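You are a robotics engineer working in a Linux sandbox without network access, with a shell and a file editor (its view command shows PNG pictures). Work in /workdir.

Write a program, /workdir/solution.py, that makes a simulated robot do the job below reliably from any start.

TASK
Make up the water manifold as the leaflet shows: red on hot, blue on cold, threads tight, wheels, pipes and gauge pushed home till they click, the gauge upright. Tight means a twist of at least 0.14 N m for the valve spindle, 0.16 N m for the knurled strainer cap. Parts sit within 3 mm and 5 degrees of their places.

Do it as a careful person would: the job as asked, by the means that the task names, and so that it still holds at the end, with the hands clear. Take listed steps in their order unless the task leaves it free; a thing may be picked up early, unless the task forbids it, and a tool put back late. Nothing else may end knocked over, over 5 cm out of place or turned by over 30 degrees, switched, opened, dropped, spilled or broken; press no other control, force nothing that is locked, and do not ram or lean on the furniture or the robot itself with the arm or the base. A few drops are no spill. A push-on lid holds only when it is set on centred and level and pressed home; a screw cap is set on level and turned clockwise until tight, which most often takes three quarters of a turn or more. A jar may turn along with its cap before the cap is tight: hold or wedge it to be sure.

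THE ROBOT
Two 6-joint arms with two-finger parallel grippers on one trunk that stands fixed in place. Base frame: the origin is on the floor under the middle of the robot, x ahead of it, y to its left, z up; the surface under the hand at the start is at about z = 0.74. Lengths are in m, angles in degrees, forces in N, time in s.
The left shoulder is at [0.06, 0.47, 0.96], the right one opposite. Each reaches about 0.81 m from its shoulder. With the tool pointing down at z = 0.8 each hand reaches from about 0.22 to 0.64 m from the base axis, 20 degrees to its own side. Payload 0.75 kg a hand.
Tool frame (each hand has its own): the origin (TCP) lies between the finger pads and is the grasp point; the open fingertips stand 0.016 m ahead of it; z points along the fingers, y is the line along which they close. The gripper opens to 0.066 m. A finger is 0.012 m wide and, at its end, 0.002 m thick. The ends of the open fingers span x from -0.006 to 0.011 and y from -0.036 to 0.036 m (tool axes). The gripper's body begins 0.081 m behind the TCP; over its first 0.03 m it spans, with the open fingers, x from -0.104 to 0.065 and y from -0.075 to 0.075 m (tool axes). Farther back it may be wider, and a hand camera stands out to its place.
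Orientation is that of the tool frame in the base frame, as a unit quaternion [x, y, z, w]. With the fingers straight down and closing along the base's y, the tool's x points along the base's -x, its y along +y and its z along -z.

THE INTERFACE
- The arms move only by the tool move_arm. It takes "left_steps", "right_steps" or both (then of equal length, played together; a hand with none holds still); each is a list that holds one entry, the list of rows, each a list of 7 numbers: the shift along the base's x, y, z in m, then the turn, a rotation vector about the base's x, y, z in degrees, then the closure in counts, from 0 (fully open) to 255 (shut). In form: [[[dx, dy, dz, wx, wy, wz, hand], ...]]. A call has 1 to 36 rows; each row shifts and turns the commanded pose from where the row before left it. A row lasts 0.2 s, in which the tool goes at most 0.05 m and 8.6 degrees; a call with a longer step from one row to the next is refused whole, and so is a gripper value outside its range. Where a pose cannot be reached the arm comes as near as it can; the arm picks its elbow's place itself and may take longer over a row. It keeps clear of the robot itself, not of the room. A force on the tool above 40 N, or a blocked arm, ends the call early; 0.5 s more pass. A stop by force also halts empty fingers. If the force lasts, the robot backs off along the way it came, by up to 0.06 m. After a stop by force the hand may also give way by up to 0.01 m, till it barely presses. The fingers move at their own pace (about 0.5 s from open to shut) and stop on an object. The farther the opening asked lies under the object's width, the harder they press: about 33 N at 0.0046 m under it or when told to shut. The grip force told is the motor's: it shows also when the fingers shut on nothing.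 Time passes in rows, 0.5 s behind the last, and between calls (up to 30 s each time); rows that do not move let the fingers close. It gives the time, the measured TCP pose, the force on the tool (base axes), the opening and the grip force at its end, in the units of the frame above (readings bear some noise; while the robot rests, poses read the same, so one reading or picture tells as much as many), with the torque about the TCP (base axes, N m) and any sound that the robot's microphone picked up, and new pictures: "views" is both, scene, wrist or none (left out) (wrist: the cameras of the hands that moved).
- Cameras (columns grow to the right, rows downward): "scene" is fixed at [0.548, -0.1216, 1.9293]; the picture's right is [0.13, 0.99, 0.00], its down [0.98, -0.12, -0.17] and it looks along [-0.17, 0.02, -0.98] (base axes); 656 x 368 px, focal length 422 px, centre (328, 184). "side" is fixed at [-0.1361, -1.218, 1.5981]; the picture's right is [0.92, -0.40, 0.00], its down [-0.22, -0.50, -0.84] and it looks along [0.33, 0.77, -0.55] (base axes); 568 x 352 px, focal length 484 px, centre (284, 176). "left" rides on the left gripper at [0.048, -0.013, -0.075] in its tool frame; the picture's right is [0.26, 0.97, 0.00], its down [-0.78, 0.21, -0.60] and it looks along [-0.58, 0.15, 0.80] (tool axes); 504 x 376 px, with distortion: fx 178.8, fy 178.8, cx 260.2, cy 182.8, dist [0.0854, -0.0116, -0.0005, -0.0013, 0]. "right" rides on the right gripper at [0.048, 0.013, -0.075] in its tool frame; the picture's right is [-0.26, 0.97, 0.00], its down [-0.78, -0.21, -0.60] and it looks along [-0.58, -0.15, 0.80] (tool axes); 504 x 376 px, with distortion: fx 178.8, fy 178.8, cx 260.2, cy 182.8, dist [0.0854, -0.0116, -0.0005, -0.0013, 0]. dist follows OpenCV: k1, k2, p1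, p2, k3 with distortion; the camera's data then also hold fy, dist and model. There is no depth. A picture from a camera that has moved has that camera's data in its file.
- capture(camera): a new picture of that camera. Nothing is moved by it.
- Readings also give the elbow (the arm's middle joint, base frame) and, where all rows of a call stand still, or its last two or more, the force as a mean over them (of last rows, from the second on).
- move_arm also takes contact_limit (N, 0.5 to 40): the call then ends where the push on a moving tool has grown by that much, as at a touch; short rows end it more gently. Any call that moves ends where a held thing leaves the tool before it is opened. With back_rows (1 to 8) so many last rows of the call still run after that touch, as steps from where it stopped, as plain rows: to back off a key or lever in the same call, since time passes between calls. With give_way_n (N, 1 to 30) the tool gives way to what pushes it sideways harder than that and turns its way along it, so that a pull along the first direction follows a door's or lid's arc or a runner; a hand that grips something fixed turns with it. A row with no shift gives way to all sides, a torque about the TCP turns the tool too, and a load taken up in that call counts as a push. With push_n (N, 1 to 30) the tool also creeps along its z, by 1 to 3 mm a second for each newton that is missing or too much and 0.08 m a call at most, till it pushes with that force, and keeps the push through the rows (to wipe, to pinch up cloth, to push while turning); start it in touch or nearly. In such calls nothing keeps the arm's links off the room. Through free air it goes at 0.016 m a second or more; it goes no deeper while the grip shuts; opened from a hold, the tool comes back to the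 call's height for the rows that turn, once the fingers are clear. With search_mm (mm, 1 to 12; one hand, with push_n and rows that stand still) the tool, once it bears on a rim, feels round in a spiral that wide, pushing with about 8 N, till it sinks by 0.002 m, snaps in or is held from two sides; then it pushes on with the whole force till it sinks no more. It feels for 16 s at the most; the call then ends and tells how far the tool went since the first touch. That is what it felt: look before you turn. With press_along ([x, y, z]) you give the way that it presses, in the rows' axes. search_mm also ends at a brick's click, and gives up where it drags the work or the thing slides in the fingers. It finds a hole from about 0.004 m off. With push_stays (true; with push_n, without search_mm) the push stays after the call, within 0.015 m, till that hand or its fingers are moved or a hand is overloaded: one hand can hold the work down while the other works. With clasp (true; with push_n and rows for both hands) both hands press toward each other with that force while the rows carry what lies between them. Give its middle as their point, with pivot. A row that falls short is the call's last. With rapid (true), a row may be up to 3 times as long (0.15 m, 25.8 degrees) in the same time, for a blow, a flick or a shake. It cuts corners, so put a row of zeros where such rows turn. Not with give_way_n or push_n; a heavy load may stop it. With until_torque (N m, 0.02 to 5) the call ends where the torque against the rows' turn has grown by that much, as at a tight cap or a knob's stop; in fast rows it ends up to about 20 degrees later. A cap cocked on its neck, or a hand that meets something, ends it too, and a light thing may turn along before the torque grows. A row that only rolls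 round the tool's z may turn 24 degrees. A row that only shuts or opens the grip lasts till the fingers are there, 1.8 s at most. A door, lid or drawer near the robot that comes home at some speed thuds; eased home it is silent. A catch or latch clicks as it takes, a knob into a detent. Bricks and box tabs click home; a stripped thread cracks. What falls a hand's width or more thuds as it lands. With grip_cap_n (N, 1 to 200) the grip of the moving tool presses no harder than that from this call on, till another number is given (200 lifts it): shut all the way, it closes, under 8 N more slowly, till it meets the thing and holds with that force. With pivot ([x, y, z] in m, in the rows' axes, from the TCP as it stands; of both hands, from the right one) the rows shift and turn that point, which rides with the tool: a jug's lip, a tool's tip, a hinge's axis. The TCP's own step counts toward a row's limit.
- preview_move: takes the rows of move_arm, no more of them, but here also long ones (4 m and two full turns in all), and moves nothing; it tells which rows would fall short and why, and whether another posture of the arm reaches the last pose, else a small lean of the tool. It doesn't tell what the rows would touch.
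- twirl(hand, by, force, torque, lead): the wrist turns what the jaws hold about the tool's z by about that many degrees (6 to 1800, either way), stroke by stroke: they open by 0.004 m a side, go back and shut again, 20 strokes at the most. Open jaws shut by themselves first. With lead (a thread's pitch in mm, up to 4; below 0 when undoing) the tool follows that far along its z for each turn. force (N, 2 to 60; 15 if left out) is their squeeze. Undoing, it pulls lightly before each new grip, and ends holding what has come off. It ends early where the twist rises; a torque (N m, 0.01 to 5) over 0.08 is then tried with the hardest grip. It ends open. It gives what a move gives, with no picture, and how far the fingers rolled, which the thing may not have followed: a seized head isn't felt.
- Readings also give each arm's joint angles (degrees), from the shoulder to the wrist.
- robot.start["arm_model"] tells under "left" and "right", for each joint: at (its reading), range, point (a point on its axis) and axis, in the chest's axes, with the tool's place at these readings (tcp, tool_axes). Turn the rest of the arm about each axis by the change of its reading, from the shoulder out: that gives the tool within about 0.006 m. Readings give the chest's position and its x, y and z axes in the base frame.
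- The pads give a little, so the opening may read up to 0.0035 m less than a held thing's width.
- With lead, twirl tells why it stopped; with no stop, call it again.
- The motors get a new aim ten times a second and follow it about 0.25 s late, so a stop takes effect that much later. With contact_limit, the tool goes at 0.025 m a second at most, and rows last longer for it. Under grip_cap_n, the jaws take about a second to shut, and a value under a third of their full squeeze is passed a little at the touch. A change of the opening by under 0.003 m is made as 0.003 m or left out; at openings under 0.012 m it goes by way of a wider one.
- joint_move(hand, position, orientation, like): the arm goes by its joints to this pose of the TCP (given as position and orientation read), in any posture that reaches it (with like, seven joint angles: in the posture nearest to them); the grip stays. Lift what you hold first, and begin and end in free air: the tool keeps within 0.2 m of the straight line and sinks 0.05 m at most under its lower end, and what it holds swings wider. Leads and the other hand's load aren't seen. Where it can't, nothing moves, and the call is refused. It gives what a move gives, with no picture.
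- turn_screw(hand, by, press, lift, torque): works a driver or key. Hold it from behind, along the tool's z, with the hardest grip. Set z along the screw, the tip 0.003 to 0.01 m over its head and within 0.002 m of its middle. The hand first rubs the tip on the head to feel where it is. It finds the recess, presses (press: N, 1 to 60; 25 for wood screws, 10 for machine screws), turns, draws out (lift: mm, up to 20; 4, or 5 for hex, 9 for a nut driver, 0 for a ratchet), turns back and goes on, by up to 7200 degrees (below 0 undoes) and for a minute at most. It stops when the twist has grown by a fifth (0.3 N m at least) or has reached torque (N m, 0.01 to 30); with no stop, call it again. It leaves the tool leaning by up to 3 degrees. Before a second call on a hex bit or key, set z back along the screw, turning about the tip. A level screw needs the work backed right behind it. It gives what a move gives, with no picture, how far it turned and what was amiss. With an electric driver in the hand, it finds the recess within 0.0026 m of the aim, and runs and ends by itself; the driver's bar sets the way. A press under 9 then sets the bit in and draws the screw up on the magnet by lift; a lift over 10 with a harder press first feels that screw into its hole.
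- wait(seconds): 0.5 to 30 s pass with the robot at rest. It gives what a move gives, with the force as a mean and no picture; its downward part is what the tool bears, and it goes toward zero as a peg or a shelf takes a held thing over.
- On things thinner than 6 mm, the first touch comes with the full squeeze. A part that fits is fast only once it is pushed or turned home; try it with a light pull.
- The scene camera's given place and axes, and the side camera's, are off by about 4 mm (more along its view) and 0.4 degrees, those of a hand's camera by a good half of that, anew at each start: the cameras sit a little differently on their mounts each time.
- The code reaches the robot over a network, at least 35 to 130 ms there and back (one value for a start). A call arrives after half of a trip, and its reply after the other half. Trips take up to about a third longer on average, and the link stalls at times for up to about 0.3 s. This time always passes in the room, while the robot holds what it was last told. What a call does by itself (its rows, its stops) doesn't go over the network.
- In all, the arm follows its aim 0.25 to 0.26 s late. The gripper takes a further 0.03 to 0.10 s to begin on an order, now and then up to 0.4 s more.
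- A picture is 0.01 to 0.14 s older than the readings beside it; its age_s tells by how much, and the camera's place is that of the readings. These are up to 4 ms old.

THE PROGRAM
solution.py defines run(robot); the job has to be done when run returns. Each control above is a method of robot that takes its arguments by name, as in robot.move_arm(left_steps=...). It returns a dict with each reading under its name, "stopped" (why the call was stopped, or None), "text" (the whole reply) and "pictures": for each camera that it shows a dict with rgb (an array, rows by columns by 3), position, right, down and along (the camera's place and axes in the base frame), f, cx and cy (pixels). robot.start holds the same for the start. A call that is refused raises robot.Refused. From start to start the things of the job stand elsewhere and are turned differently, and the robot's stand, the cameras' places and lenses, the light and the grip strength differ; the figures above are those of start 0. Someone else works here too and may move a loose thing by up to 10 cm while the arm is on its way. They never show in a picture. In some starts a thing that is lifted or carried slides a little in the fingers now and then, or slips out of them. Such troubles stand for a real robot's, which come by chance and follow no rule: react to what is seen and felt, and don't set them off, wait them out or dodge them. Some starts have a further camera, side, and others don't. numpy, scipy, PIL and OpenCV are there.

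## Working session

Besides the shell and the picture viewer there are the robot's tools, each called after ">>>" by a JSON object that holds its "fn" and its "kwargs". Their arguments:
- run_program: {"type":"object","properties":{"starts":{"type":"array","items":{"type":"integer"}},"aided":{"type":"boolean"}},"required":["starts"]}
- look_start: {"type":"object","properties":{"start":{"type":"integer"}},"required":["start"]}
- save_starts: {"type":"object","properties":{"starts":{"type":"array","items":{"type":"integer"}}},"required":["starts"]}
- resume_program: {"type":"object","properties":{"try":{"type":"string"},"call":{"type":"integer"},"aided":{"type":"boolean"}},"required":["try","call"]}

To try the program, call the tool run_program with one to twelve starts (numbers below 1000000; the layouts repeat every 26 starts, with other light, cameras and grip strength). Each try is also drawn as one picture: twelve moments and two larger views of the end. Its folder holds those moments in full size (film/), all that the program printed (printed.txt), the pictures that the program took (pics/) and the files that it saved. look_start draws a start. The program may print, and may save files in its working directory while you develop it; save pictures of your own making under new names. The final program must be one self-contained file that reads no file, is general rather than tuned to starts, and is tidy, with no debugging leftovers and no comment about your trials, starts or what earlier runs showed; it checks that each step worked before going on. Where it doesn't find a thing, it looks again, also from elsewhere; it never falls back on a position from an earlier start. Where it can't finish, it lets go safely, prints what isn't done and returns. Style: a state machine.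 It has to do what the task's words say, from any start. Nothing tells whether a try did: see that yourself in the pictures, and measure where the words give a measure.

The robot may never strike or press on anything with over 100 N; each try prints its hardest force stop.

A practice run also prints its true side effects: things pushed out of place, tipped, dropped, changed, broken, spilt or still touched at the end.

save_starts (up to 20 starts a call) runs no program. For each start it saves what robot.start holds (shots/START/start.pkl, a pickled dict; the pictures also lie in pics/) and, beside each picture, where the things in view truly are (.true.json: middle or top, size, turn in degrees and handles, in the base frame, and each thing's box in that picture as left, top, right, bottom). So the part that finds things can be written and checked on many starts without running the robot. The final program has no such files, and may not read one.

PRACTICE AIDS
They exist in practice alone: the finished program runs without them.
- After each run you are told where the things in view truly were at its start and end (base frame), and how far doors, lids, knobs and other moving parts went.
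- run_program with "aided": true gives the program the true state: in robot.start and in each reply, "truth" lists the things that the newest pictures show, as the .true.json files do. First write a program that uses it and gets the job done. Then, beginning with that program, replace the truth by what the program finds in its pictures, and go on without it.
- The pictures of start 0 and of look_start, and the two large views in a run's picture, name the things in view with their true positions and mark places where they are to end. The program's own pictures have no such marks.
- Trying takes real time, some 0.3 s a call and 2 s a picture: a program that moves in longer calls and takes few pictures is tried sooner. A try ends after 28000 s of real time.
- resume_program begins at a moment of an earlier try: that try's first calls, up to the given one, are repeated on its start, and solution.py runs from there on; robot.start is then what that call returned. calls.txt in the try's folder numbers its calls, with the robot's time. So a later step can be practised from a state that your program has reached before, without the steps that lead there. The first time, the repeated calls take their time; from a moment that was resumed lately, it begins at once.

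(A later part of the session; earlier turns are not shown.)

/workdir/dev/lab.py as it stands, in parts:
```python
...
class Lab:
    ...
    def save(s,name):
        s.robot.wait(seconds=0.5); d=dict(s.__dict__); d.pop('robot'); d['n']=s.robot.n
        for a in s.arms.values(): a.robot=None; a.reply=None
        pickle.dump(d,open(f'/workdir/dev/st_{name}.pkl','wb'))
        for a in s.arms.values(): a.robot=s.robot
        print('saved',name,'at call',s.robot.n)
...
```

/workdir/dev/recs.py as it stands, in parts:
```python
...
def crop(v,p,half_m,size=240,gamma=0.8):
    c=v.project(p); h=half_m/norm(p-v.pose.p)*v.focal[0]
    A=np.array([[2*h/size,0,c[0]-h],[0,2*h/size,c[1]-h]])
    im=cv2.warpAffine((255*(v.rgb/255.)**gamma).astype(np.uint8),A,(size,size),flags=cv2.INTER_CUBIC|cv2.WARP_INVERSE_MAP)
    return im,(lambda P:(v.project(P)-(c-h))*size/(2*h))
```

>>> {"fn": "run_program", "kwargs": {"starts": [1036,1037,1038,1039,1040,1041,1042,1043,1044,1045,1046,1047]}}

```text
start 1036: the program ran to its end; ended at 1839 s after 1312 calls; force stops 0; side effects: none; picture: runs/046_start1036/film.png
truly, at the start (base frame, m): mesh strainer middle [0.37, -0.41, 0.787], turned -98.0 degrees; valve spindle middle [0.463, -0.222, 0.752], turned 75.0 degrees; red handwheel middle [0.497, 0.245, 0.751], turned -102.0 degrees; red pipe tail middle [0.387, 0.287, 0.754], turned -90.0 degrees; valve spindle middle [0.394, -0.047, 0.752], turned -36.0 degrees; red handwheel middle [0.384, 0.1, 0.751], turned -58.0 degrees; red pipe tail middle [0.387, 0.381, 0.754], turned -90.0 degrees; valve spindle middle [0.428, -0.116, 0.752], turned 113.0 degrees; blue handwheel middle [0.624, 0.319, 0.751], turned -11.0 degrees; blue pipe tail middle [0.387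, 0.237, 0.754], turned -90.0 degrees; valve spindle middle [0.308, -0.276, 0.752], turned 155.0 degrees; blue handwheel middle [0.281, 0.204, 0.751], turned -135.0 degrees; blue pipe tail middle [0.387, 0.335, 0.754], turned -90.0 degrees; knurled strainer cap middle [0.443, -0.414, 0.773], turned -102.0 degrees; pressure gauge middle [0.372, -0.511, 0.763], turned -151.0 degrees; leaflet middle [0.77, 0.009, 0.873], turned -88.0 degrees
truly, at the end (base frame, m): mesh strainer middle [0.565, -0.19, 0.817], turned 104.0 degrees; valve spindle middle [0.565, 0.09, 0.828], turned 19.0 degrees; red handwheel middle [0.565, 0.09, 0.849], turned -64.0 degrees; red pipe tail middle [0.484, 0.09, 0.785], turned -90.0 degrees; valve spindle middle [0.565, 0.01, 0.828], turned 118.0 degrees; red handwheel middle [0.565, 0.155, 0.849], turned -15.0 degrees; red pipe tail middle [0.484, 0.155, 0.785], turned -90.0 degrees; valve spindle middle [0.565, -0.055, 0.828], turned 69.0 degrees; blue handwheel middle [0.565, 0.01, 0.849], turned 31.0 degrees; blue pipe tail middle [0.484, 0.01, 0.785], turned -90.0 degrees; valve spindle middle [0.565, 0.155, 0.828], turned 1.0 degrees; blue handwheel middle [0.565, -0.055, 0.849], turned 150.0 degrees; blue pipe tail middle [0.484, -0.055, 0.785], turned -90.0 degrees; knurled strainer cap middle [0.565, -0.19, 0.843], turned 22.0 degrees; pressure gauge middle [0.565, -0.122, 0.827], turned -92.0 degrees
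spindle 3: done
spindle 4: done
close_in: the spindle is not where it was
close_in: the spindle is not where it was
spindle 2: done
spindle 1: done
blue wheel 3: done
blue wheel 4: done
red wheel 2: done
red wheel 1: done
strainer: done
strainer cap: done
gauge: done
blue pipe 3: done
blue pipe 4: done
red pipe 2: done
red pipe 1: done
The manifold is made up.

start 1037: the program ran to its end; ended at 1667 s after 1144 calls; force stops 0; side effects: none; picture: runs/046_start1037/film.png
truly, at the start (base frame, m): mesh strainer middle [0.358, -0.463, 0.787], turned -106.0 degrees; valve spindle middle [0.428, -0.208, 0.752], turned 56.0 degrees; red handwheel middle [0.612, 0.19, 0.751], turned 122.0 degrees; red pipe tail middle [0.337, 0.237, 0.754], turned -90.0 degrees; valve spindle middle [0.281, -0.134, 0.752], turned -84.0 degrees; red handwheel middle [0.418, 0.094, 0.751], turned -74.0 degrees; red pipe tail middle [0.337, 0.331, 0.754], turned -90.0 degrees; valve spindle middle [0.35, -0.607, 0.752], turned -4.0 degrees; blue handwheel middle [0.37, -0.141, 0.751], turned -91.0 degrees; blue pipe tail middle [0.337, 0.187, 0.754], turned -90.0 degrees; valve spindle middle [0.403, -0.069, 0.752], turned 9.0 degrees; blue handwheel middle [0.335, 0.053, 0.751], turned 178.0 degrees; blue pipe tail middle [0.337, 0.285, 0.754], turned -90.0 degrees; knurled strainer cap middle [0.44, -0.473, 0.773], turned -101.0 degrees; pressure gauge middle [0.436, -0.305, 0.763], turned -164.0 degrees
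truly, at the end (base frame, m): mesh strainer middle [0.515, -0.24, 0.817], turned 149.0 degrees; valve spindle middle [0.515, 0.105, 0.828], turned -33.0 degrees; red handwheel middle [0.515, 0.04, 0.849], turned 120.0 degrees; red pipe tail middle [0.434, 0.04, 0.785], turned -90.0 degrees; valve spindle middle [0.515, -0.105, 0.828], turned 72.0 degrees; red handwheel middle [0.515, 0.105, 0.849], turned 134.0 degrees; red pipe tail middle [0.434, 0.105, 0.785], turned -90.0 degrees; valve spindle middle [0.515, -0.04, 0.828], turned 85.0 degrees; blue handwheel middle [0.515, -0.105, 0.849], turned -104.0 degrees; blue pipe tail middle [0.434, -0.04, 0.785], turned -90.0 degrees; valve spindle middle [0.515, 0.04, 0.828], turned -75.0 degrees; blue handwheel middle [0.515, -0.04, 0.849], turned 121.0 degrees; blue pipe tail middle [0.434, -0.105, 0.785], turned -90.0 degrees; knurled strainer cap middle [0.515, -0.24, 0.843], turned 64.0 degrees; pressure gauge middle [0.515, -0.172, 0.827], turned -90.0 degrees; folded orange t-shirt middle [0.445, 0.738, 0.769], turned -89.0 degrees
spindle 3: done
insert: the right arm stopped (right hand): the held thing left the tool; the commanded pose is now the measured one
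spindle 2: done
spindle 4: done
spindle 1: done
blue wheel 3: done
pick: the fingers did not close on the red wheel as they should
red wheel 2: done
blue wheel 4: done
red wheel 1: done
strainer: done
strainer cap: done
gauge: done
blue pipe 3: done
red pipe 2: done
blue pipe 4: done
red pipe 1: done
The manifold is made up.

start 1038: the program ran to its end; ended at 1865 s after 1382 calls; force stops 0; side effects: none; picture: runs/046_start1038/film.png
truly, at the start (base frame, m): mesh strainer middle [0.412, -0.467, 0.787], turned -88.0 degrees; valve spindle middle [0.301, -0.137, 0.752], turned 50.0 degrees; red handwheel middle [0.576, 0.443, 0.751], turned 150.0 degrees; red pipe tail middle [0.387, 0.237, 0.754], turned -90.0 degrees; valve spindle middle [0.428, -0.029, 0.752], turned -127.0 degrees; red handwheel middle [0.629, -0.055, 0.751], turned 78.0 degrees; red pipe tail middle [0.387, 0.331, 0.754], turned -90.0 degrees; valve spindle middle [0.477, -0.21, 0.752], turned -28.0 degrees; blue handwheel middle [0.369, 0.063, 0.751], turned -73.0 degrees; blue pipe tail middle [0.387, 0.187, 0.754], turned -90.0 degrees; valve spindle middle [0.404, -0.187, 0.752], turned 9.0 degrees; blue handwheel middle [0.683, 0.178, 0.751], turned 64.0 degrees; blue pipe tail middle [0.387, 0.285, 0.754], turned -90.0 degrees; knurled strainer cap middle [0.486, -0.454, 0.773], turned -86.0 degrees; pressure gauge middle [0.452, -0.577, 0.763], turned -145.0 degrees
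truly, at the end (base frame, m): mesh strainer middle [0.565, -0.24, 0.817], turned -72.0 degrees; valve spindle middle [0.565, 0.04, 0.828], turned 103.0 degrees; red handwheel middle [0.565, 0.04, 0.849], turned 105.0 degrees; red pipe tail middle [0.484, 0.105, 0.785], turned -90.0 degrees; valve spindle middle [0.565, 0.105, 0.828], turned 2.0 degrees; red handwheel middle [0.565, 0.105, 0.849], turned -150.0 degrees; red pipe tail middle [0.484, 0.04, 0.785], turned -90.0 degrees; valve spindle middle [0.565, -0.105, 0.828], turned 97.0 degrees; blue handwheel middle [0.565, -0.04, 0.849], turned -44.0 degrees; blue pipe tail middle [0.484, -0.04, 0.785], turned 90.0 degrees; valve spindle middle [0.565, -0.04, 0.828], turned 154.0 degrees; blue handwheel middle [0.565, -0.105, 0.849], turned 45.0 degrees; blue pipe tail middle [0.484, -0.105, 0.785], turned -90.0 degrees; knurled strainer cap middle [0.565, -0.24, 0.843], turned 88.0 degrees; pressure gauge middle [0.565, -0.172, 0.827], turned -90.0 degrees; folded orange t-shirt middle [0.495, 0.738, 0.769], turned -89.0 degrees
spindle 2: done
spindle 3: done
spindle 1: done
spindle 4: done
red wheel 2: done
blue wheel 3: done
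red wheel 1: done
blue wheel 4: done
strainer: done
strainer cap: done
gauge: done
red pipe 2: done
blue pipe 3: done
red pipe 1: done
blue pipe 4: done
The manifold is made up.

start 1039: the program ran to its end; ended at 5525 s after 4296 calls; force stops 0; side effects: none; picture: runs/046_start1039/film.png
truly, at the start (base frame, m): mesh strainer middle [0.421, -0.401, 0.787], turned -109.0 degrees; valve spindle middle [0.309, -0.368, 0.752], turned -165.0 degrees; red handwheel middle [0.586, 0.316, 0.751], turned -124.0 degrees; red pipe tail middle [0.387, 0.287, 0.754], turned -90.0 degrees; valve spindle middle [0.438, -0.101, 0.752], turned -138.0 degrees; red handwheel middle [0.579, 0.471, 0.751], turned 169.0 degrees; red pipe tail middle [0.387, 0.381, 0.754], turned -90.0 degrees; valve spindle middle [0.636, -0.128, 0.752], turned 120.0 degrees; blue handwheel middle [0.427, 0.122, 0.751], turned -16.0 degrees; blue pipe tail middle [0.387, 0.237, 0.754], turned -90.0 degrees; valve spindle middle [0.475, -0.185, 0.752], turned 115.0 degrees; blue handwheel middle [0.516, 0.259, 0.751], turned -105.0 degrees; blue pipe tail middle [0.387, 0.335, 0.754], turned -90.0 degrees; knurled strainer cap middle [0.488, -0.418, 0.773], turned -79.0 degrees; pressure gauge middle [0.644, -0.054, 0.763], turned -9.0 degrees
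truly, at the end (base frame, m): mesh strainer middle [0.565, -0.19, 0.817], turned -141.0 degrees; valve spindle middle [0.565, 0.09, 0.828], turned 97.0 degrees; red handwheel middle [0.565, 0.155, 0.849], turned 150.0 degrees; red pipe tail middle [0.484, 0.09, 0.785], turned -90.0 degrees; valve spindle middle [0.566, 0.009, 0.825], turned -9.0 degrees; red handwheel middle [0.565, 0.09, 0.849], turned -165.0 degrees; red pipe tail middle [0.484, 0.155, 0.785], turned -90.0 degrees; valve spindle middle [0.565, 0.155, 0.828], turned 0.0 degrees; blue handwheel middle [0.565, -0.055, 0.849], turned -164.0 degrees; blue pipe tail middle [0.484, 0.01, 0.785], turned -90.0 degrees; valve spindle middle [0.565, -0.055, 0.828], turned 150.0 degrees; blue handwheel middle [0.671, -0.005, 0.751], turned 88.0 degrees; blue pipe tail middle [0.484, -0.055, 0.785], turned -90.0 degrees; knurled strainer cap middle [0.565, -0.19, 0.843], turned -119.0 degrees; pressure gauge middle [0.565, -0.122, 0.827], turned -90.0 degrees
screw: the left hand does not get to its goal
spindle 3: done
spindle 4: done
spindle 2: done
spindle 1: done
insert: the blue wheel 3 does not go in
insert: the blue wheel 3 does not go in
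insert: the blue wheel 3 does not go in
insert: the blue wheel 3 does not go in
insert: a pose is out of the reach of the left arm
insert: the blue wheel 3 does not go in
insert: the blue wheel 3 does not go in
insert: the blue wheel 3 does not go in
blue wheel 4: done
red wheel 2: done
red wheel 1: done
insert: the blue wheel 3 does not go in
insert: the blue wheel 3 does not go in
insert: a pose is out of the reach of the left arm
insert: the blue wheel 3 does not go in
insert: the blue wheel 3 does not go in
insert: the blue wheel 3 has caught in its seat
inspect: the blue wheel 3 is not in its seat
choose: no blue wheel can be taken
choose: no blue wheel can be taken
choose: no blue wheel can be taken
strainer: done
strainer cap: done
gauge: done
blue pipe 3: done
blue pipe 4: done
red pipe 2: done
red pipe 1: done
Not done: blue wheel 3

start 1040: the program ran to its end; ended at 1611 s after 1203 calls; force stops 1, the hardest at 40 N; side effects: none; picture: runs/046_start1040/film.png
truly, at the start (base frame, m): mesh strainer middle [0.333, -0.505, 0.787], turned -75.0 degrees; valve spindle middle [0.387, -0.593, 0.752], turned -112.0 degrees; red handwheel middle [0.399, 0.068, 0.751], turned 72.0 degrees; red pipe tail middle [0.337, 0.187, 0.754], turned -90.0 degrees; valve spindle middle [0.333, -0.313, 0.752], turned -141.0 degrees; red handwheel middle [0.605, 0.26, 0.751], turned -49.0 degrees; red pipe tail middle [0.337, 0.281, 0.754], turned -90.0 degrees; valve spindle middle [0.345, -0.228, 0.752], turned 23.0 degrees; blue handwheel middle [0.608, -0.023, 0.751], turned -150.0 degrees; blue pipe tail middle [0.337, 0.137, 0.754], turned -90.0 degrees; valve spindle middle [0.401, -0.144, 0.752], turned 178.0 degrees; blue handwheel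 middle [0.424, -0.002, 0.751], turned 32.0 degrees; blue pipe tail middle [0.337, 0.235, 0.754], turned -90.0 degrees; knurled strainer cap middle [0.433, -0.487, 0.773], turned -116.0 degrees; pressure gauge middle [0.281, -0.08, 0.763], turned 68.0 degrees
truly, at the end (base frame, m): mesh strainer middle [0.514, -0.29, 0.817], turned 140.0 degrees; red handwheel middle [0.515, -0.01, 0.849], turned 45.0 degrees; red pipe tail middle [0.434, 0.055, 0.785], turned -90.0 degrees; red handwheel middle [0.515, 0.055, 0.849], turned -120.0 degrees; red pipe tail middle [0.434, -0.01, 0.785], turned -90.0 degrees; valve spindle middle [0.515, -0.01, 0.828], turned 103.0 degrees; blue handwheel middle [0.515, -0.09, 0.849], turned -106.0 degrees; blue pipe tail middle [0.434, -0.09, 0.785], turned -90.0 degrees; valve spindle middle [0.515, -0.09, 0.828], turned 76.0 degrees; blue handwheel middle [0.515, -0.155, 0.849], turned 105.0 degrees; blue pipe tail middle [0.434, -0.155, 0.785], turned -90.0 degrees; knurled strainer cap middle [0.515, -0.29, 0.843], turned -130.0 degrees; pressure gauge middle [0.515, -0.222, 0.827], turned -90.0 degrees; folded orange t-shirt middle [0.445, 0.688, 0.769], turned -89.0 degrees; folded orange t-shirt middle [0.441, 0.678, 0.749], turned -91.0 degrees
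lay: the left arm stopped (left hand): the force on the tool passed its limit at 40 N (the readings are from after the stop); the commanded pose is now the measured one
spindle 2: done
spindle 1: done
spindle 3: done
spindle 4: done
red wheel 2: done
red wheel 1: done
blue wheel 3: done
blue wheel 4: done
strainer: done
strainer cap: done
gauge: done
red pipe 2: done
red pipe 1: done
blue pipe 3: done
blue pipe 4: done
The manifold is made up.

start 1041: the program ran to its end; ended at 1686 s after 1240 calls; force stops 1, the hardest at 40 N; side effects: none; picture: runs/046_start1041/film.png
truly, at the start (base frame, m): mesh strainer middle [0.323, -0.399, 0.787], turned -103.0 degrees; valve spindle middle [0.357, -0.136, 0.752], turned 146.0 degrees; red handwheel middle [0.586, 0.413, 0.751], turned 175.0 degrees; red pipe tail middle [0.337, 0.287, 0.754], turned -90.0 degrees; valve spindle middle [0.42, 0.034, 0.752], turned 56.0 degrees; red handwheel middle [0.619, 0.211, 0.751], turned 167.0 degrees; red pipe tail middle [0.337, 0.381, 0.754], turned -90.0 degrees; valve spindle middle [0.284, -0.073, 0.752], turned 37.0 degrees; blue handwheel middle [0.617, 0.28, 0.751], turned 142.0 degrees; blue pipe tail middle [0.337, 0.237, 0.754], turned -90.0 degrees; valve spindle middle [0.532, -0.273, 0.752], turned 88.0 degrees; blue handwheel middle [0.321, 0.01, 0.751], turned -75.0 degrees; blue pipe tail middle [0.337, 0.335, 0.754], turned -90.0 degrees; knurled strainer cap middle [0.394, -0.427, 0.773], turned -85.0 degrees; pressure gauge middle [0.507, -0.42, 0.763], turned -122.0 degrees
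truly, at the end (base frame, m): mesh strainer middle [0.514, -0.191, 0.817], turned 58.0 degrees; valve spindle middle [0.515, -0.055, 0.828], turned -144.0 degrees; red handwheel middle [0.515, 0.155, 0.849], turned 31.0 degrees; red pipe tail middle [0.434, 0.09, 0.785], turned -90.0 degrees; valve spindle middle [0.515, 0.09, 0.828], turned 46.0 degrees; red handwheel middle [0.515, 0.09, 0.849], turned 165.0 degrees; red pipe tail middle [0.434, 0.155, 0.785], turned -90.0 degrees; valve spindle middle [0.515, 0.01, 0.828], turned 104.0 degrees; blue handwheel middle [0.515, -0.055, 0.849], turned 121.0 degrees; blue pipe tail middle [0.434, 0.01, 0.785], turned -90.0 degrees; valve spindle middle [0.515, 0.155, 0.828], turned -7.0 degrees; blue handwheel middle [0.515, 0.01, 0.849], turned 0.0 degrees; blue pipe tail middle [0.434, -0.055, 0.785], turned -90.0 degrees; knurled strainer cap middle [0.515, -0.19, 0.843], turned 96.0 degrees; pressure gauge middle [0.515, -0.122, 0.827], turned -91.0 degrees; folded orange t-shirt middle [0.445, 0.788, 0.769], turned -89.0 degrees
spindle 3: done
spindle 4: done
insert: the left arm stopped (left hand): the held thing left the tool; the commanded pose is now the measured one
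spindle 2: done
spindle 1: done
blue wheel 3: done
push: the left arm stopped in row 2 (left hand): the force on the tool passed its limit at 40 N (the readings are from after the stop); the commanded pose is now the measured one
blue wheel 4: done
red wheel 2: done
red wheel 1: done
strainer: done
strainer cap: done
gauge: done
blue pipe 3: done
blue pipe 4: done
red pipe 2: done
red pipe 1: done
The manifold is made up.

start 1042: the program ran to its end; ended at 1738 s after 1341 calls; force stops 0; side effects: none; picture: runs/046_start1042/film.png
truly, at the start (base frame, m): mesh strainer middle [0.38, -0.417, 0.787], turned -86.0 degrees; valve spindle middle [0.408, 0.057, 0.752], turned -37.0 degrees; red handwheel middle [0.46, 0.156, 0.751], turned -176.0 degrees; red pipe tail middle [0.387, 0.287, 0.754], turned -90.0 degrees; valve spindle middle [0.595, -0.278, 0.752], turned 136.0 degrees; red handwheel middle [0.504, 0.375, 0.751], turned -64.0 degrees; red pipe tail middle [0.387, 0.381, 0.754], turned -90.0 degrees; valve spindle middle [0.392, -0.114, 0.752], turned 82.0 degrees; blue handwheel middle [0.48, 0.048, 0.751], turned -147.0 degrees; blue pipe tail middle [0.387, 0.237, 0.754], turned -90.0 degrees; valve spindle middle [0.432, -0.051, 0.752], turned -51.0 degrees; blue handwheel middle [0.592, 0.272, 0.751], turned 103.0 degrees; blue pipe tail middle [0.387, 0.335, 0.754], turned -90.0 degrees; knurled strainer cap middle [0.441, -0.418, 0.773], turned -89.0 degrees; pressure gauge middle [0.642, -0.091, 0.763], turned -34.0 degrees
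truly, at the end (base frame, m): mesh strainer middle [0.565, -0.19, 0.817], turned -56.0 degrees; valve spindle middle [0.565, 0.01, 0.828], turned 105.0 degrees; red handwheel middle [0.565, 0.155, 0.849], turned 79.0 degrees; red pipe tail middle [0.484, 0.09, 0.785], turned -90.0 degrees; valve spindle middle [0.565, 0.09, 0.828], turned 90.0 degrees; red handwheel middle [0.565, 0.09, 0.849], turned 132.0 degrees; red pipe tail middle [0.484, 0.155, 0.785], turned -90.0 degrees; valve spindle middle [0.565, 0.155, 0.828], turned -14.0 degrees; blue handwheel middle [0.565, 0.01, 0.849], turned 150.0 degrees; blue pipe tail middle [0.484, 0.01, 0.785], turned -90.0 degrees; valve spindle middle [0.565, -0.055, 0.828], turned 93.0 degrees; blue handwheel middle [0.565, -0.055, 0.849], turned -75.0 degrees; blue pipe tail middle [0.484, -0.055, 0.785], turned -90.0 degrees; knurled strainer cap middle [0.565, -0.19, 0.843], turned 120.0 degrees; pressure gauge middle [0.565, -0.122, 0.827], turned -89.0 degrees
spindle 3: done
spindle 4: done
spindle 2: done
spindle 1: done
close_in: the blue wheel is not where it was
blue wheel 3: done
blue wheel 4: done
red wheel 2: done
red wheel 1: done
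strainer: done
strainer cap: done
gauge: done
blue pipe 3: done
blue pipe 4: done
red pipe 2: done
red pipe 1: done
The manifold is made up.

start 1043: the program ran to its end; ended at 1653 s after 1203 calls; force stops 0; side effects: none; picture: runs/046_start1043/film.png
truly, at the start (base frame, m): mesh strainer middle [0.407, -0.393, 0.787], turned -101.0 degrees; valve spindle middle [0.372, -0.213, 0.752], turned -110.0 degrees; red handwheel middle [0.506, 0.39, 0.751], turned -129.0 degrees; red pipe tail middle [0.387, 0.287, 0.754], turned -90.0 degrees; valve spindle middle [0.441, -0.031, 0.752], turned 130.0 degrees; red handwheel middle [0.34, 0.127, 0.751], turned 102.0 degrees; red pipe tail middle [0.387, 0.381, 0.754], turned -90.0 degrees; valve spindle middle [0.682, -0.396, 0.752], turned 98.0 degrees; blue handwheel middle [0.456, 0.101, 0.751], turned -17.0 degrees; blue pipe tail middle [0.387, 0.237, 0.754], turned -90.0 degrees; valve spindle middle [0.536, -0.24, 0.752], turned 64.0 degrees; blue handwheel middle [0.573, 0.286, 0.751], turned 126.0 degrees; blue pipe tail middle [0.387, 0.335, 0.754], turned -90.0 degrees; knurled strainer cap middle [0.479, -0.415, 0.773], turned -64.0 degrees; pressure gauge middle [0.306, -0.316, 0.763], turned 166.0 degrees
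truly, at the end (base frame, m): mesh strainer middle [0.564, -0.19, 0.817], turned -85.0 degrees; valve spindle middle [0.565, 0.01, 0.828], turned 95.0 degrees; red handwheel middle [0.565, 0.155, 0.849], turned 15.0 degrees; red pipe tail middle [0.484, 0.09, 0.785], turned -90.0 degrees; valve spindle middle [0.565, -0.055, 0.828], turned 90.0 degrees; red handwheel middle [0.565, 0.09, 0.849], turned 173.0 degrees; red pipe tail middle [0.484, 0.155, 0.785], turned -90.0 degrees; valve spindle middle [0.565, 0.09, 0.828], turned 1.0 degrees; blue handwheel middle [0.565, 0.01, 0.849], turned -108.0 degrees; blue pipe tail middle [0.484, 0.01, 0.785], turned -90.0 degrees; valve spindle middle [0.565, 0.155, 0.828], turned 60.0 degrees; blue handwheel middle [0.565, -0.055, 0.849], turned -165.0 degrees; blue pipe tail middle [0.484, -0.055, 0.785], turned -90.0 degrees; knurled strainer cap middle [0.565, -0.19, 0.843], turned 115.0 degrees; pressure gauge middle [0.565, -0.122, 0.827], turned -90.0 degrees
spindle 3: done
spindle 4: done
spindle 2: done
spindle 1: done
blue wheel 3: done
blue wheel 4: done
red wheel 2: done
red wheel 1: done
strainer: done
strainer cap: done
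gauge: done
blue pipe 3: done
blue pipe 4: done
red pipe 2: done
red pipe 1: done
The manifold is made up.

start 1044: the program ran to its end; ended at 1590 s after 1218 calls; force stops 0; side effects: none; picture: runs/046_start1044/film.png
truly, at the start (base frame, m): mesh strainer middle [0.378, -0.375, 0.787], turned -63.0 degrees; valve spindle middle [0.498, 0.029, 0.752], turned 31.0 degrees; red handwheel middle [0.427, 0.096, 0.751], turned -12.0 degrees; red pipe tail middle [0.387, 0.287, 0.754], turned -90.0 degrees; valve spindle middle [0.382, -0.09, 0.752], turned 5.0 degrees; red handwheel middle [0.486, 0.262, 0.751], turned -155.0 degrees; red pipe tail middle [0.387, 0.381, 0.754], turned -90.0 degrees; valve spindle middle [0.596, -0.237, 0.752], turned 111.0 degrees; blue handwheel middle [0.351, 0.164, 0.751], turned -177.0 degrees; blue pipe tail middle [0.387, 0.237, 0.754], turned -90.0 degrees; valve spindle middle [0.33, -0.103, 0.752], turned -21.0 degrees; blue handwheel middle [0.583, 0.366, 0.751], turned 39.0 degrees; blue pipe tail middle [0.387, 0.335, 0.754], turned -90.0 degrees; knurled strainer cap middle [0.488, -0.366, 0.773], turned -74.0 degrees; pressure gauge middle [0.525, -0.464, 0.763], turned 78.0 degrees
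truly, at the end (base frame, m): mesh strainer middle [0.564, -0.19, 0.817], turned 102.0 degrees; valve spindle middle [0.565, 0.09, 0.828], turned 89.0 degrees; red handwheel middle [0.565, 0.09, 0.849], turned -16.0 degrees; red pipe tail middle [0.484, 0.09, 0.785], turned -90.0 degrees; valve spindle middle [0.565, -0.055, 0.828], turned 149.0 degrees; red handwheel middle [0.565, 0.155, 0.849], turned -60.0 degrees; red pipe tail middle [0.484, 0.155, 0.785], turned -90.0 degrees; valve spindle middle [0.565, 0.155, 0.828], turned 102.0 degrees; blue handwheel middle [0.565, -0.055, 0.849], turned -165.0 degrees; blue pipe tail middle [0.484, 0.01, 0.785], turned -90.0 degrees; valve spindle middle [0.565, 0.01, 0.828], turned 105.0 degrees; blue handwheel middle [0.565, 0.01, 0.849], turned 91.0 degrees; blue pipe tail middle [0.484, -0.055, 0.785], turned -90.0 degrees; knurled strainer cap middle [0.565, -0.19, 0.843], turned 138.0 degrees; pressure gauge middle [0.565, -0.122, 0.827], turned -90.0 degrees
spindle 3: done
spindle 4: done
spindle 2: done
spindle 1: done
blue wheel 3: done
blue wheel 4: done
red wheel 2: done
red wheel 1: done
strainer: done
insert: the right arm stopped (right hand): the held thing left the tool; the commanded pose is now the measured one
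strainer cap: done
gauge: done
blue pipe 3: done
blue pipe 4: done
red pipe 2: done
red pipe 1: done
The manifold is made up.

start 1045: the program ran to its end; ended at 1759 s after 1264 calls; force stops 0; side effects: none; picture: runs/046_start1045/film.png
truly, at the start (base frame, m): mesh strainer middle [0.401, -0.419, 0.787], turned -93.0 degrees; valve spindle middle [0.414, -0.532, 0.752], turned 27.0 degrees; red handwheel middle [0.281, 0.33, 0.751], turned 26.0 degrees; red pipe tail middle [0.387, 0.287, 0.754], turned -90.0 degrees; valve spindle middle [0.454, -0.097, 0.752], turned -155.0 degrees; red handwheel middle [0.423, 0.074, 0.751], turned 148.0 degrees; red pipe tail middle [0.387, 0.381, 0.754], turned -90.0 degrees; valve spindle middle [0.393, -0.169, 0.752], turned -4.0 degrees; blue handwheel middle [0.638, 0.358, 0.751], turned 113.0 degrees; blue pipe tail middle [0.387, 0.237, 0.754], turned -90.0 degrees; valve spindle middle [0.489, -0.188, 0.752], turned 28.0 degrees; blue handwheel middle [0.504, 0.22, 0.751], turned 70.0 degrees; blue pipe tail middle [0.387, 0.335, 0.754], turned -90.0 degrees; knurled strainer cap middle [0.451, -0.408, 0.773], turned -99.0 degrees; pressure gauge middle [0.634, 0.068, 0.763], turned 60.0 degrees
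truly, at the end (base frame, m): mesh strainer middle [0.565, -0.19, 0.817], turned -18.0 degrees; valve spindle middle [0.565, 0.01, 0.828], turned 64.0 degrees; red handwheel middle [0.565, 0.155, 0.849], turned 135.0 degrees; red pipe tail middle [0.484, 0.09, 0.785], turned -90.0 degrees; valve spindle middle [0.565, 0.09, 0.828], turned -1.0 degrees; red handwheel middle [0.565, 0.09, 0.849], turned -166.0 degrees; red pipe tail middle [0.484, 0.155, 0.785], turned -90.0 degrees; valve spindle middle [0.565, -0.055, 0.828], turned 111.0 degrees; blue handwheel middle [0.565, 0.01, 0.849], turned 135.0 degrees; blue pipe tail middle [0.484, 0.01, 0.785], turned -90.0 degrees; valve spindle middle [0.565, 0.155, 0.828], turned 31.0 degrees; blue handwheel middle [0.565, -0.055, 0.849], turned 59.0 degrees; blue pipe tail middle [0.484, -0.055, 0.785], turned -90.0 degrees; knurled strainer cap middle [0.565, -0.19, 0.843], turned 37.0 degrees; pressure gauge middle [0.565, -0.122, 0.827], turned -91.0 degrees
pick: the left arm stopped in row 4 (left hand): the held thing left the tool; the commanded pose is now the measured one
close_in: the gauge is not where it was
spindle 3: done
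spindle 4: done
spindle 2: done
spindle 1: done
blue wheel 3: done
blue wheel 4: done
red wheel 2: done
red wheel 1: done
strainer: done
strainer cap: done
gauge: done
blue pipe 3: done
blue pipe 4: done
red pipe 2: done
red pipe 1: done
The manifold is made up.

start 1046: the program ran to its end; ended at 1831 s after 1284 calls; force stops 0; side effects: none; picture: runs/046_start1046/film.png
truly, at the start (base frame, m): mesh strainer middle [0.329, -0.456, 0.787], turned -92.0 degrees; valve spindle middle [0.551, -0.257, 0.755], turned 9.0 degrees; red handwheel middle [0.467, 0.228, 0.751], turned -127.0 degrees; red pipe tail middle [0.337, 0.237, 0.754], turned -90.0 degrees; valve spindle middle [0.364, -0.558, 0.752], turned -8.0 degrees; red handwheel middle [0.648, 0.321, 0.751], turned 138.0 degrees; red pipe tail middle [0.337, 0.331, 0.754], turned -90.0 degrees; valve spindle middle [0.423, -0.166, 0.752], turned 74.0 degrees; blue handwheel middle [0.273, 0.097, 0.751], turned 17.0 degrees; blue pipe tail middle [0.337, 0.187, 0.754], turned -90.0 degrees; valve spindle middle [0.437, -0.082, 0.752], turned 87.0 degrees; blue handwheel middle [0.579, 0.336, 0.751], turned -108.0 degrees; blue pipe tail middle [0.337, 0.285, 0.754], turned -90.0 degrees; knurled strainer cap middle [0.39, -0.474, 0.773], turned -91.0 degrees; pressure gauge middle [0.331, -0.185, 0.763], turned 20.0 degrees; leaflet middle [0.748, -0.052, 0.873], turned -100.0 degrees
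truly, at the end (base frame, m): mesh strainer middle [0.516, -0.24, 0.817], turned -136.0 degrees; valve spindle middle [0.515, 0.105, 0.828], turned 15.0 degrees; red handwheel middle [0.515, 0.04, 0.849], turned 164.0 degrees; red pipe tail middle [0.434, 0.04, 0.785], turned -90.0 degrees; valve spindle middle [0.515, -0.04, 0.828], turned 98.0 degrees; red handwheel middle [0.515, 0.105, 0.849], turned 51.0 degrees; red pipe tail middle [0.434, 0.105, 0.785], turned -90.0 degrees; valve spindle middle [0.515, 0.04, 0.828], turned 73.0 degrees; blue handwheel middle [0.515, -0.04, 0.849], turned -102.0 degrees; blue pipe tail middle [0.434, -0.04, 0.785], turned -90.0 degrees; valve spindle middle [0.515, -0.105, 0.828], turned 91.0 degrees; blue handwheel middle [0.515, -0.105, 0.849], turned 58.0 degrees; blue pipe tail middle [0.434, -0.105, 0.785], turned -90.0 degrees; knurled strainer cap middle [0.515, -0.24, 0.843], turned 174.0 degrees; pressure gauge middle [0.515, -0.172, 0.827], turned -90.0 degrees; folded orange t-shirt middle [0.445, 0.738, 0.769], turned -89.0 degrees
spindle 3: done
close_in: the spindle is not where it was
spindle 2: done
spindle 4: done
spindle 1: done
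blue wheel 3: done
red wheel 2: done
blue wheel 4: done
red wheel 1: done
strainer: done
strainer cap: done
gauge: done
blue pipe 3: done
red pipe 2: done
blue pipe 4: done
red pipe 1: done
The manifold is made up.

start 1047: the program ran to its end; ended at 1680 s after 1230 calls; force stops 0; side effects: none; picture: runs/046_start1047/film.png
truly, at the start (base frame, m): mesh strainer middle [0.374, -0.401, 0.787], turned -79.0 degrees; valve spindle middle [0.311, -0.156, 0.752], turned -29.0 degrees; red handwheel middle [0.484, 0.02, 0.751], turned 176.0 degrees; red pipe tail middle [0.387, 0.287, 0.754], turned -90.0 degrees; valve spindle middle [0.443, -0.204, 0.752], turned -148.0 degrees; red handwheel middle [0.664, 0.242, 0.751], turned -93.0 degrees; red pipe tail middle [0.387, 0.381, 0.754], turned -90.0 degrees; valve spindle middle [0.48, -0.497, 0.752], turned 143.0 degrees; blue handwheel middle [0.333, 0.098, 0.751], turned 15.0 degrees; blue pipe tail middle [0.387, 0.237, 0.754], turned -90.0 degrees; valve spindle middle [0.274, -0.291, 0.752], turned -96.0 degrees; blue handwheel middle [0.483, 0.452, 0.751], turned 72.0 degrees; blue pipe tail middle [0.387, 0.335, 0.754], turned -90.0 degrees; knurled strainer cap middle [0.427, -0.42, 0.773], turned -108.0 degrees; pressure gauge middle [0.409, -0.092, 0.763], turned -84.0 degrees
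truly, at the end (base frame, m): mesh strainer middle [0.565, -0.191, 0.817], turned 11.0 degrees; valve spindle middle [0.565, 0.09, 0.828], turned 89.0 degrees; red handwheel middle [0.565, 0.155, 0.849], turned 149.0 degrees; red pipe tail middle [0.484, 0.09, 0.785], turned -90.0 degrees; valve spindle middle [0.565, 0.01, 0.828], turned 138.0 degrees; red handwheel middle [0.565, 0.09, 0.849], turned -120.0 degrees; red pipe tail middle [0.484, 0.155, 0.785], turned -90.0 degrees; valve spindle middle [0.565, -0.055, 0.828], turned 90.0 degrees; blue handwheel middle [0.565, 0.01, 0.849], turned 122.0 degrees; blue pipe tail middle [0.484, 0.01, 0.785], turned -90.0 degrees; valve spindle middle [0.565, 0.155, 0.828], turned 4.0 degrees; blue handwheel middle [0.565, -0.055, 0.849], turned 151.0 degrees; blue pipe tail middle [0.484, -0.055, 0.785], turned -90.0 degrees; knurled strainer cap middle [0.565, -0.19, 0.843], turned -5.0 degrees; pressure gauge middle [0.565, -0.122, 0.827], turned -90.0 degrees
spindle 3: done
spindle 4: done
spindle 2: done
spindle 1: done
blue wheel 3: done
blue wheel 4: done
red wheel 2: done
red wheel 1: done
strainer: done
strainer cap: done
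gauge: done
blue pipe 3: done
blue pipe 4: done
red pipe 2: done
red pipe 1: done
The manifold is made up.
```

View /workdir/runs/046_start1039/film.png

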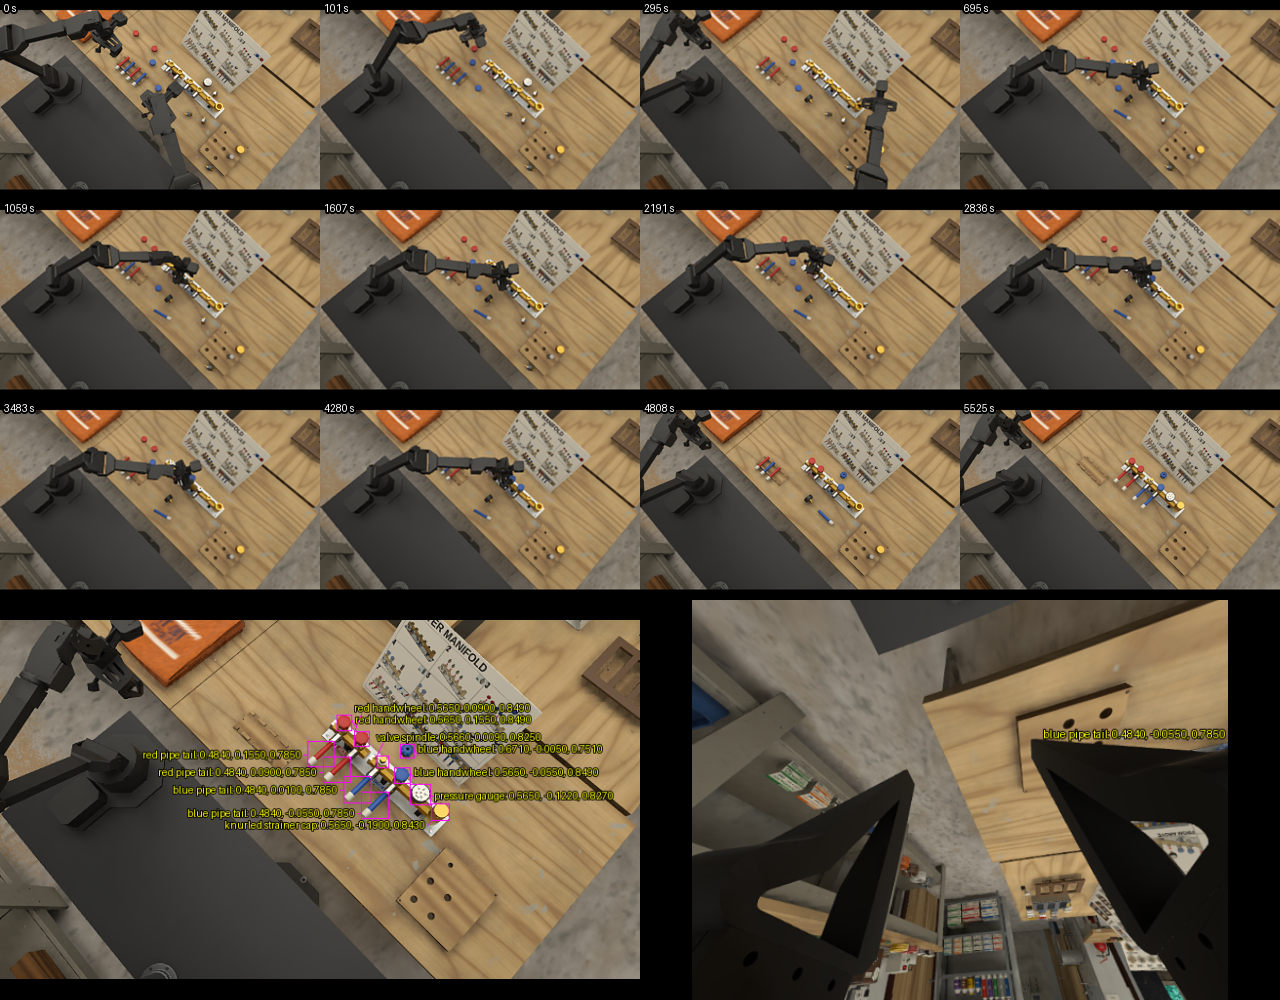

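```bash
cd /workdir; cat dev/plain.py; ls runs/046_start1039/pics | wc -l; ls runs/046_start1039/pics | head -150 | tr '\n' ' '; python - <<'E'
from PIL import Image
im=Image.open('/workdir/runs/046_start1038/film.png').crop((0,600,1280,1000)); im.save('/tmp/a.png')
E
```

```text
"""Rebuilds views from the saved pictures of a plain run, with the calibration of a harness run on the same start."""
from replay import *
import json
def pic(run,name):
    d=json.load(open(f'/workdir/runs/{run}/pics/{name}.json')); d['rgb']=cv2.imread(f'/workdir/runs/{run}/pics/{name}.png')[...,::-1].copy(); return d
class Fake: pass
def rebuild(F,run,name,opening=MAX_OPENING):
    p=pic(run,name); side=name.split('_')[1]; cal=F.bench.calibration
    if side=='scene': return View(p,F.hands.scene_error@given_pose(p))
    (_,q,given),_,_=next(s for s in cal.sightings if s[0][0]==side)
    tool=given_pose(p)@(forward(side,q).inv()@given).inv()
    a=Fake(); a.side=side; a.q=inverse(side,tool,np.zeros(6)); a.opening=opening; a.tool=forward(side,a.q+F.hands.arms[side].offset)
    return cal.view(a,p)
1318
000_left.json 000_left.png 000_right.json 000_right.png 000_scene.json 000_scene.png 000_side.json 000_side.png 003_scene.json 003_scene.png 005_left.json 005_left.png 009_left.json 009_left.png 013_left.json 013_left.png 017_left.json 017_left.png 023_left.json 023_left.png 029_left.json 029_left.png 034_left.json 034_left.png 039_right.json 039_right.png 042_right.json 042_right.png 047_right.json 047_right.png 049_right.json 049_right.png 052_right.json 052_right.png 057_right.json 057_right.png 063_right.json 063_right.png 065_scene.json 065_scene.png 067_left.json 067_left.png 070_left.json 070_left.png 072_left.json 072_left.png 076_right.json 076_right.png 079_right.json 079_right.png 084_left.json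 084_left.png 086_left.json 086_left.png 091_right.json 091_right.png 096_right.json 096_right.png 098_right.json 098_right.png 1005_left.json 1005_left.png 1010_left.json 1010_left.png 102_right.json 102_right.png 107_right.json 107_right.png 109_right.json 109_right.png 1181_left.json 1181_left.png 1185_left.json 1185_left.png 1199_left.json 1199_left.png 119_right.json 119_right.png 1204_right.json 1204_right.png 1206_right.json 1206_right.png 1211_right.json 1211_right.png 1213_right.json 1213_right.png 1223_right.json 1223_right.png 1228_right.json 1228_right.png 122_right.json 122_right.png 1230_right.json 1230_right.png 1235_right.json 1235_right.png 1238_right.json 1238_right.png 1240_right.json 1240_right.png 1242_right.json 1242_right.png 1250_right.json 1250_right.png 1257_right.json 1257_right.png 1367_right.json 1367_right.png 136_right.json 136_right.png 1370_right.json 1370_right.png 1372_right.json 1372_right.png 1377_right.json 1377_right.png 1379_right.json 1379_right.png 1391_right.json 1391_right.png 1396_left.json 1396_left.png 1398_left.json 1398_left.png 139_right.json 139_right.png 1405_left.json 1405_left.png 1411_left.json 1411_left.png 1413_left.json 1413_left.png 1415_left.json 1415_left.png 1419_left.json 1419_left.png 1426_left.json 1426_left.png 142_right.json 142_right.png 147_left.json 147_left.png 149_left.json 149_left.png 1537_left.json 1537_left.png 1541_right.json 1541_right.png 1543_right.json 1543_right.png 
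```

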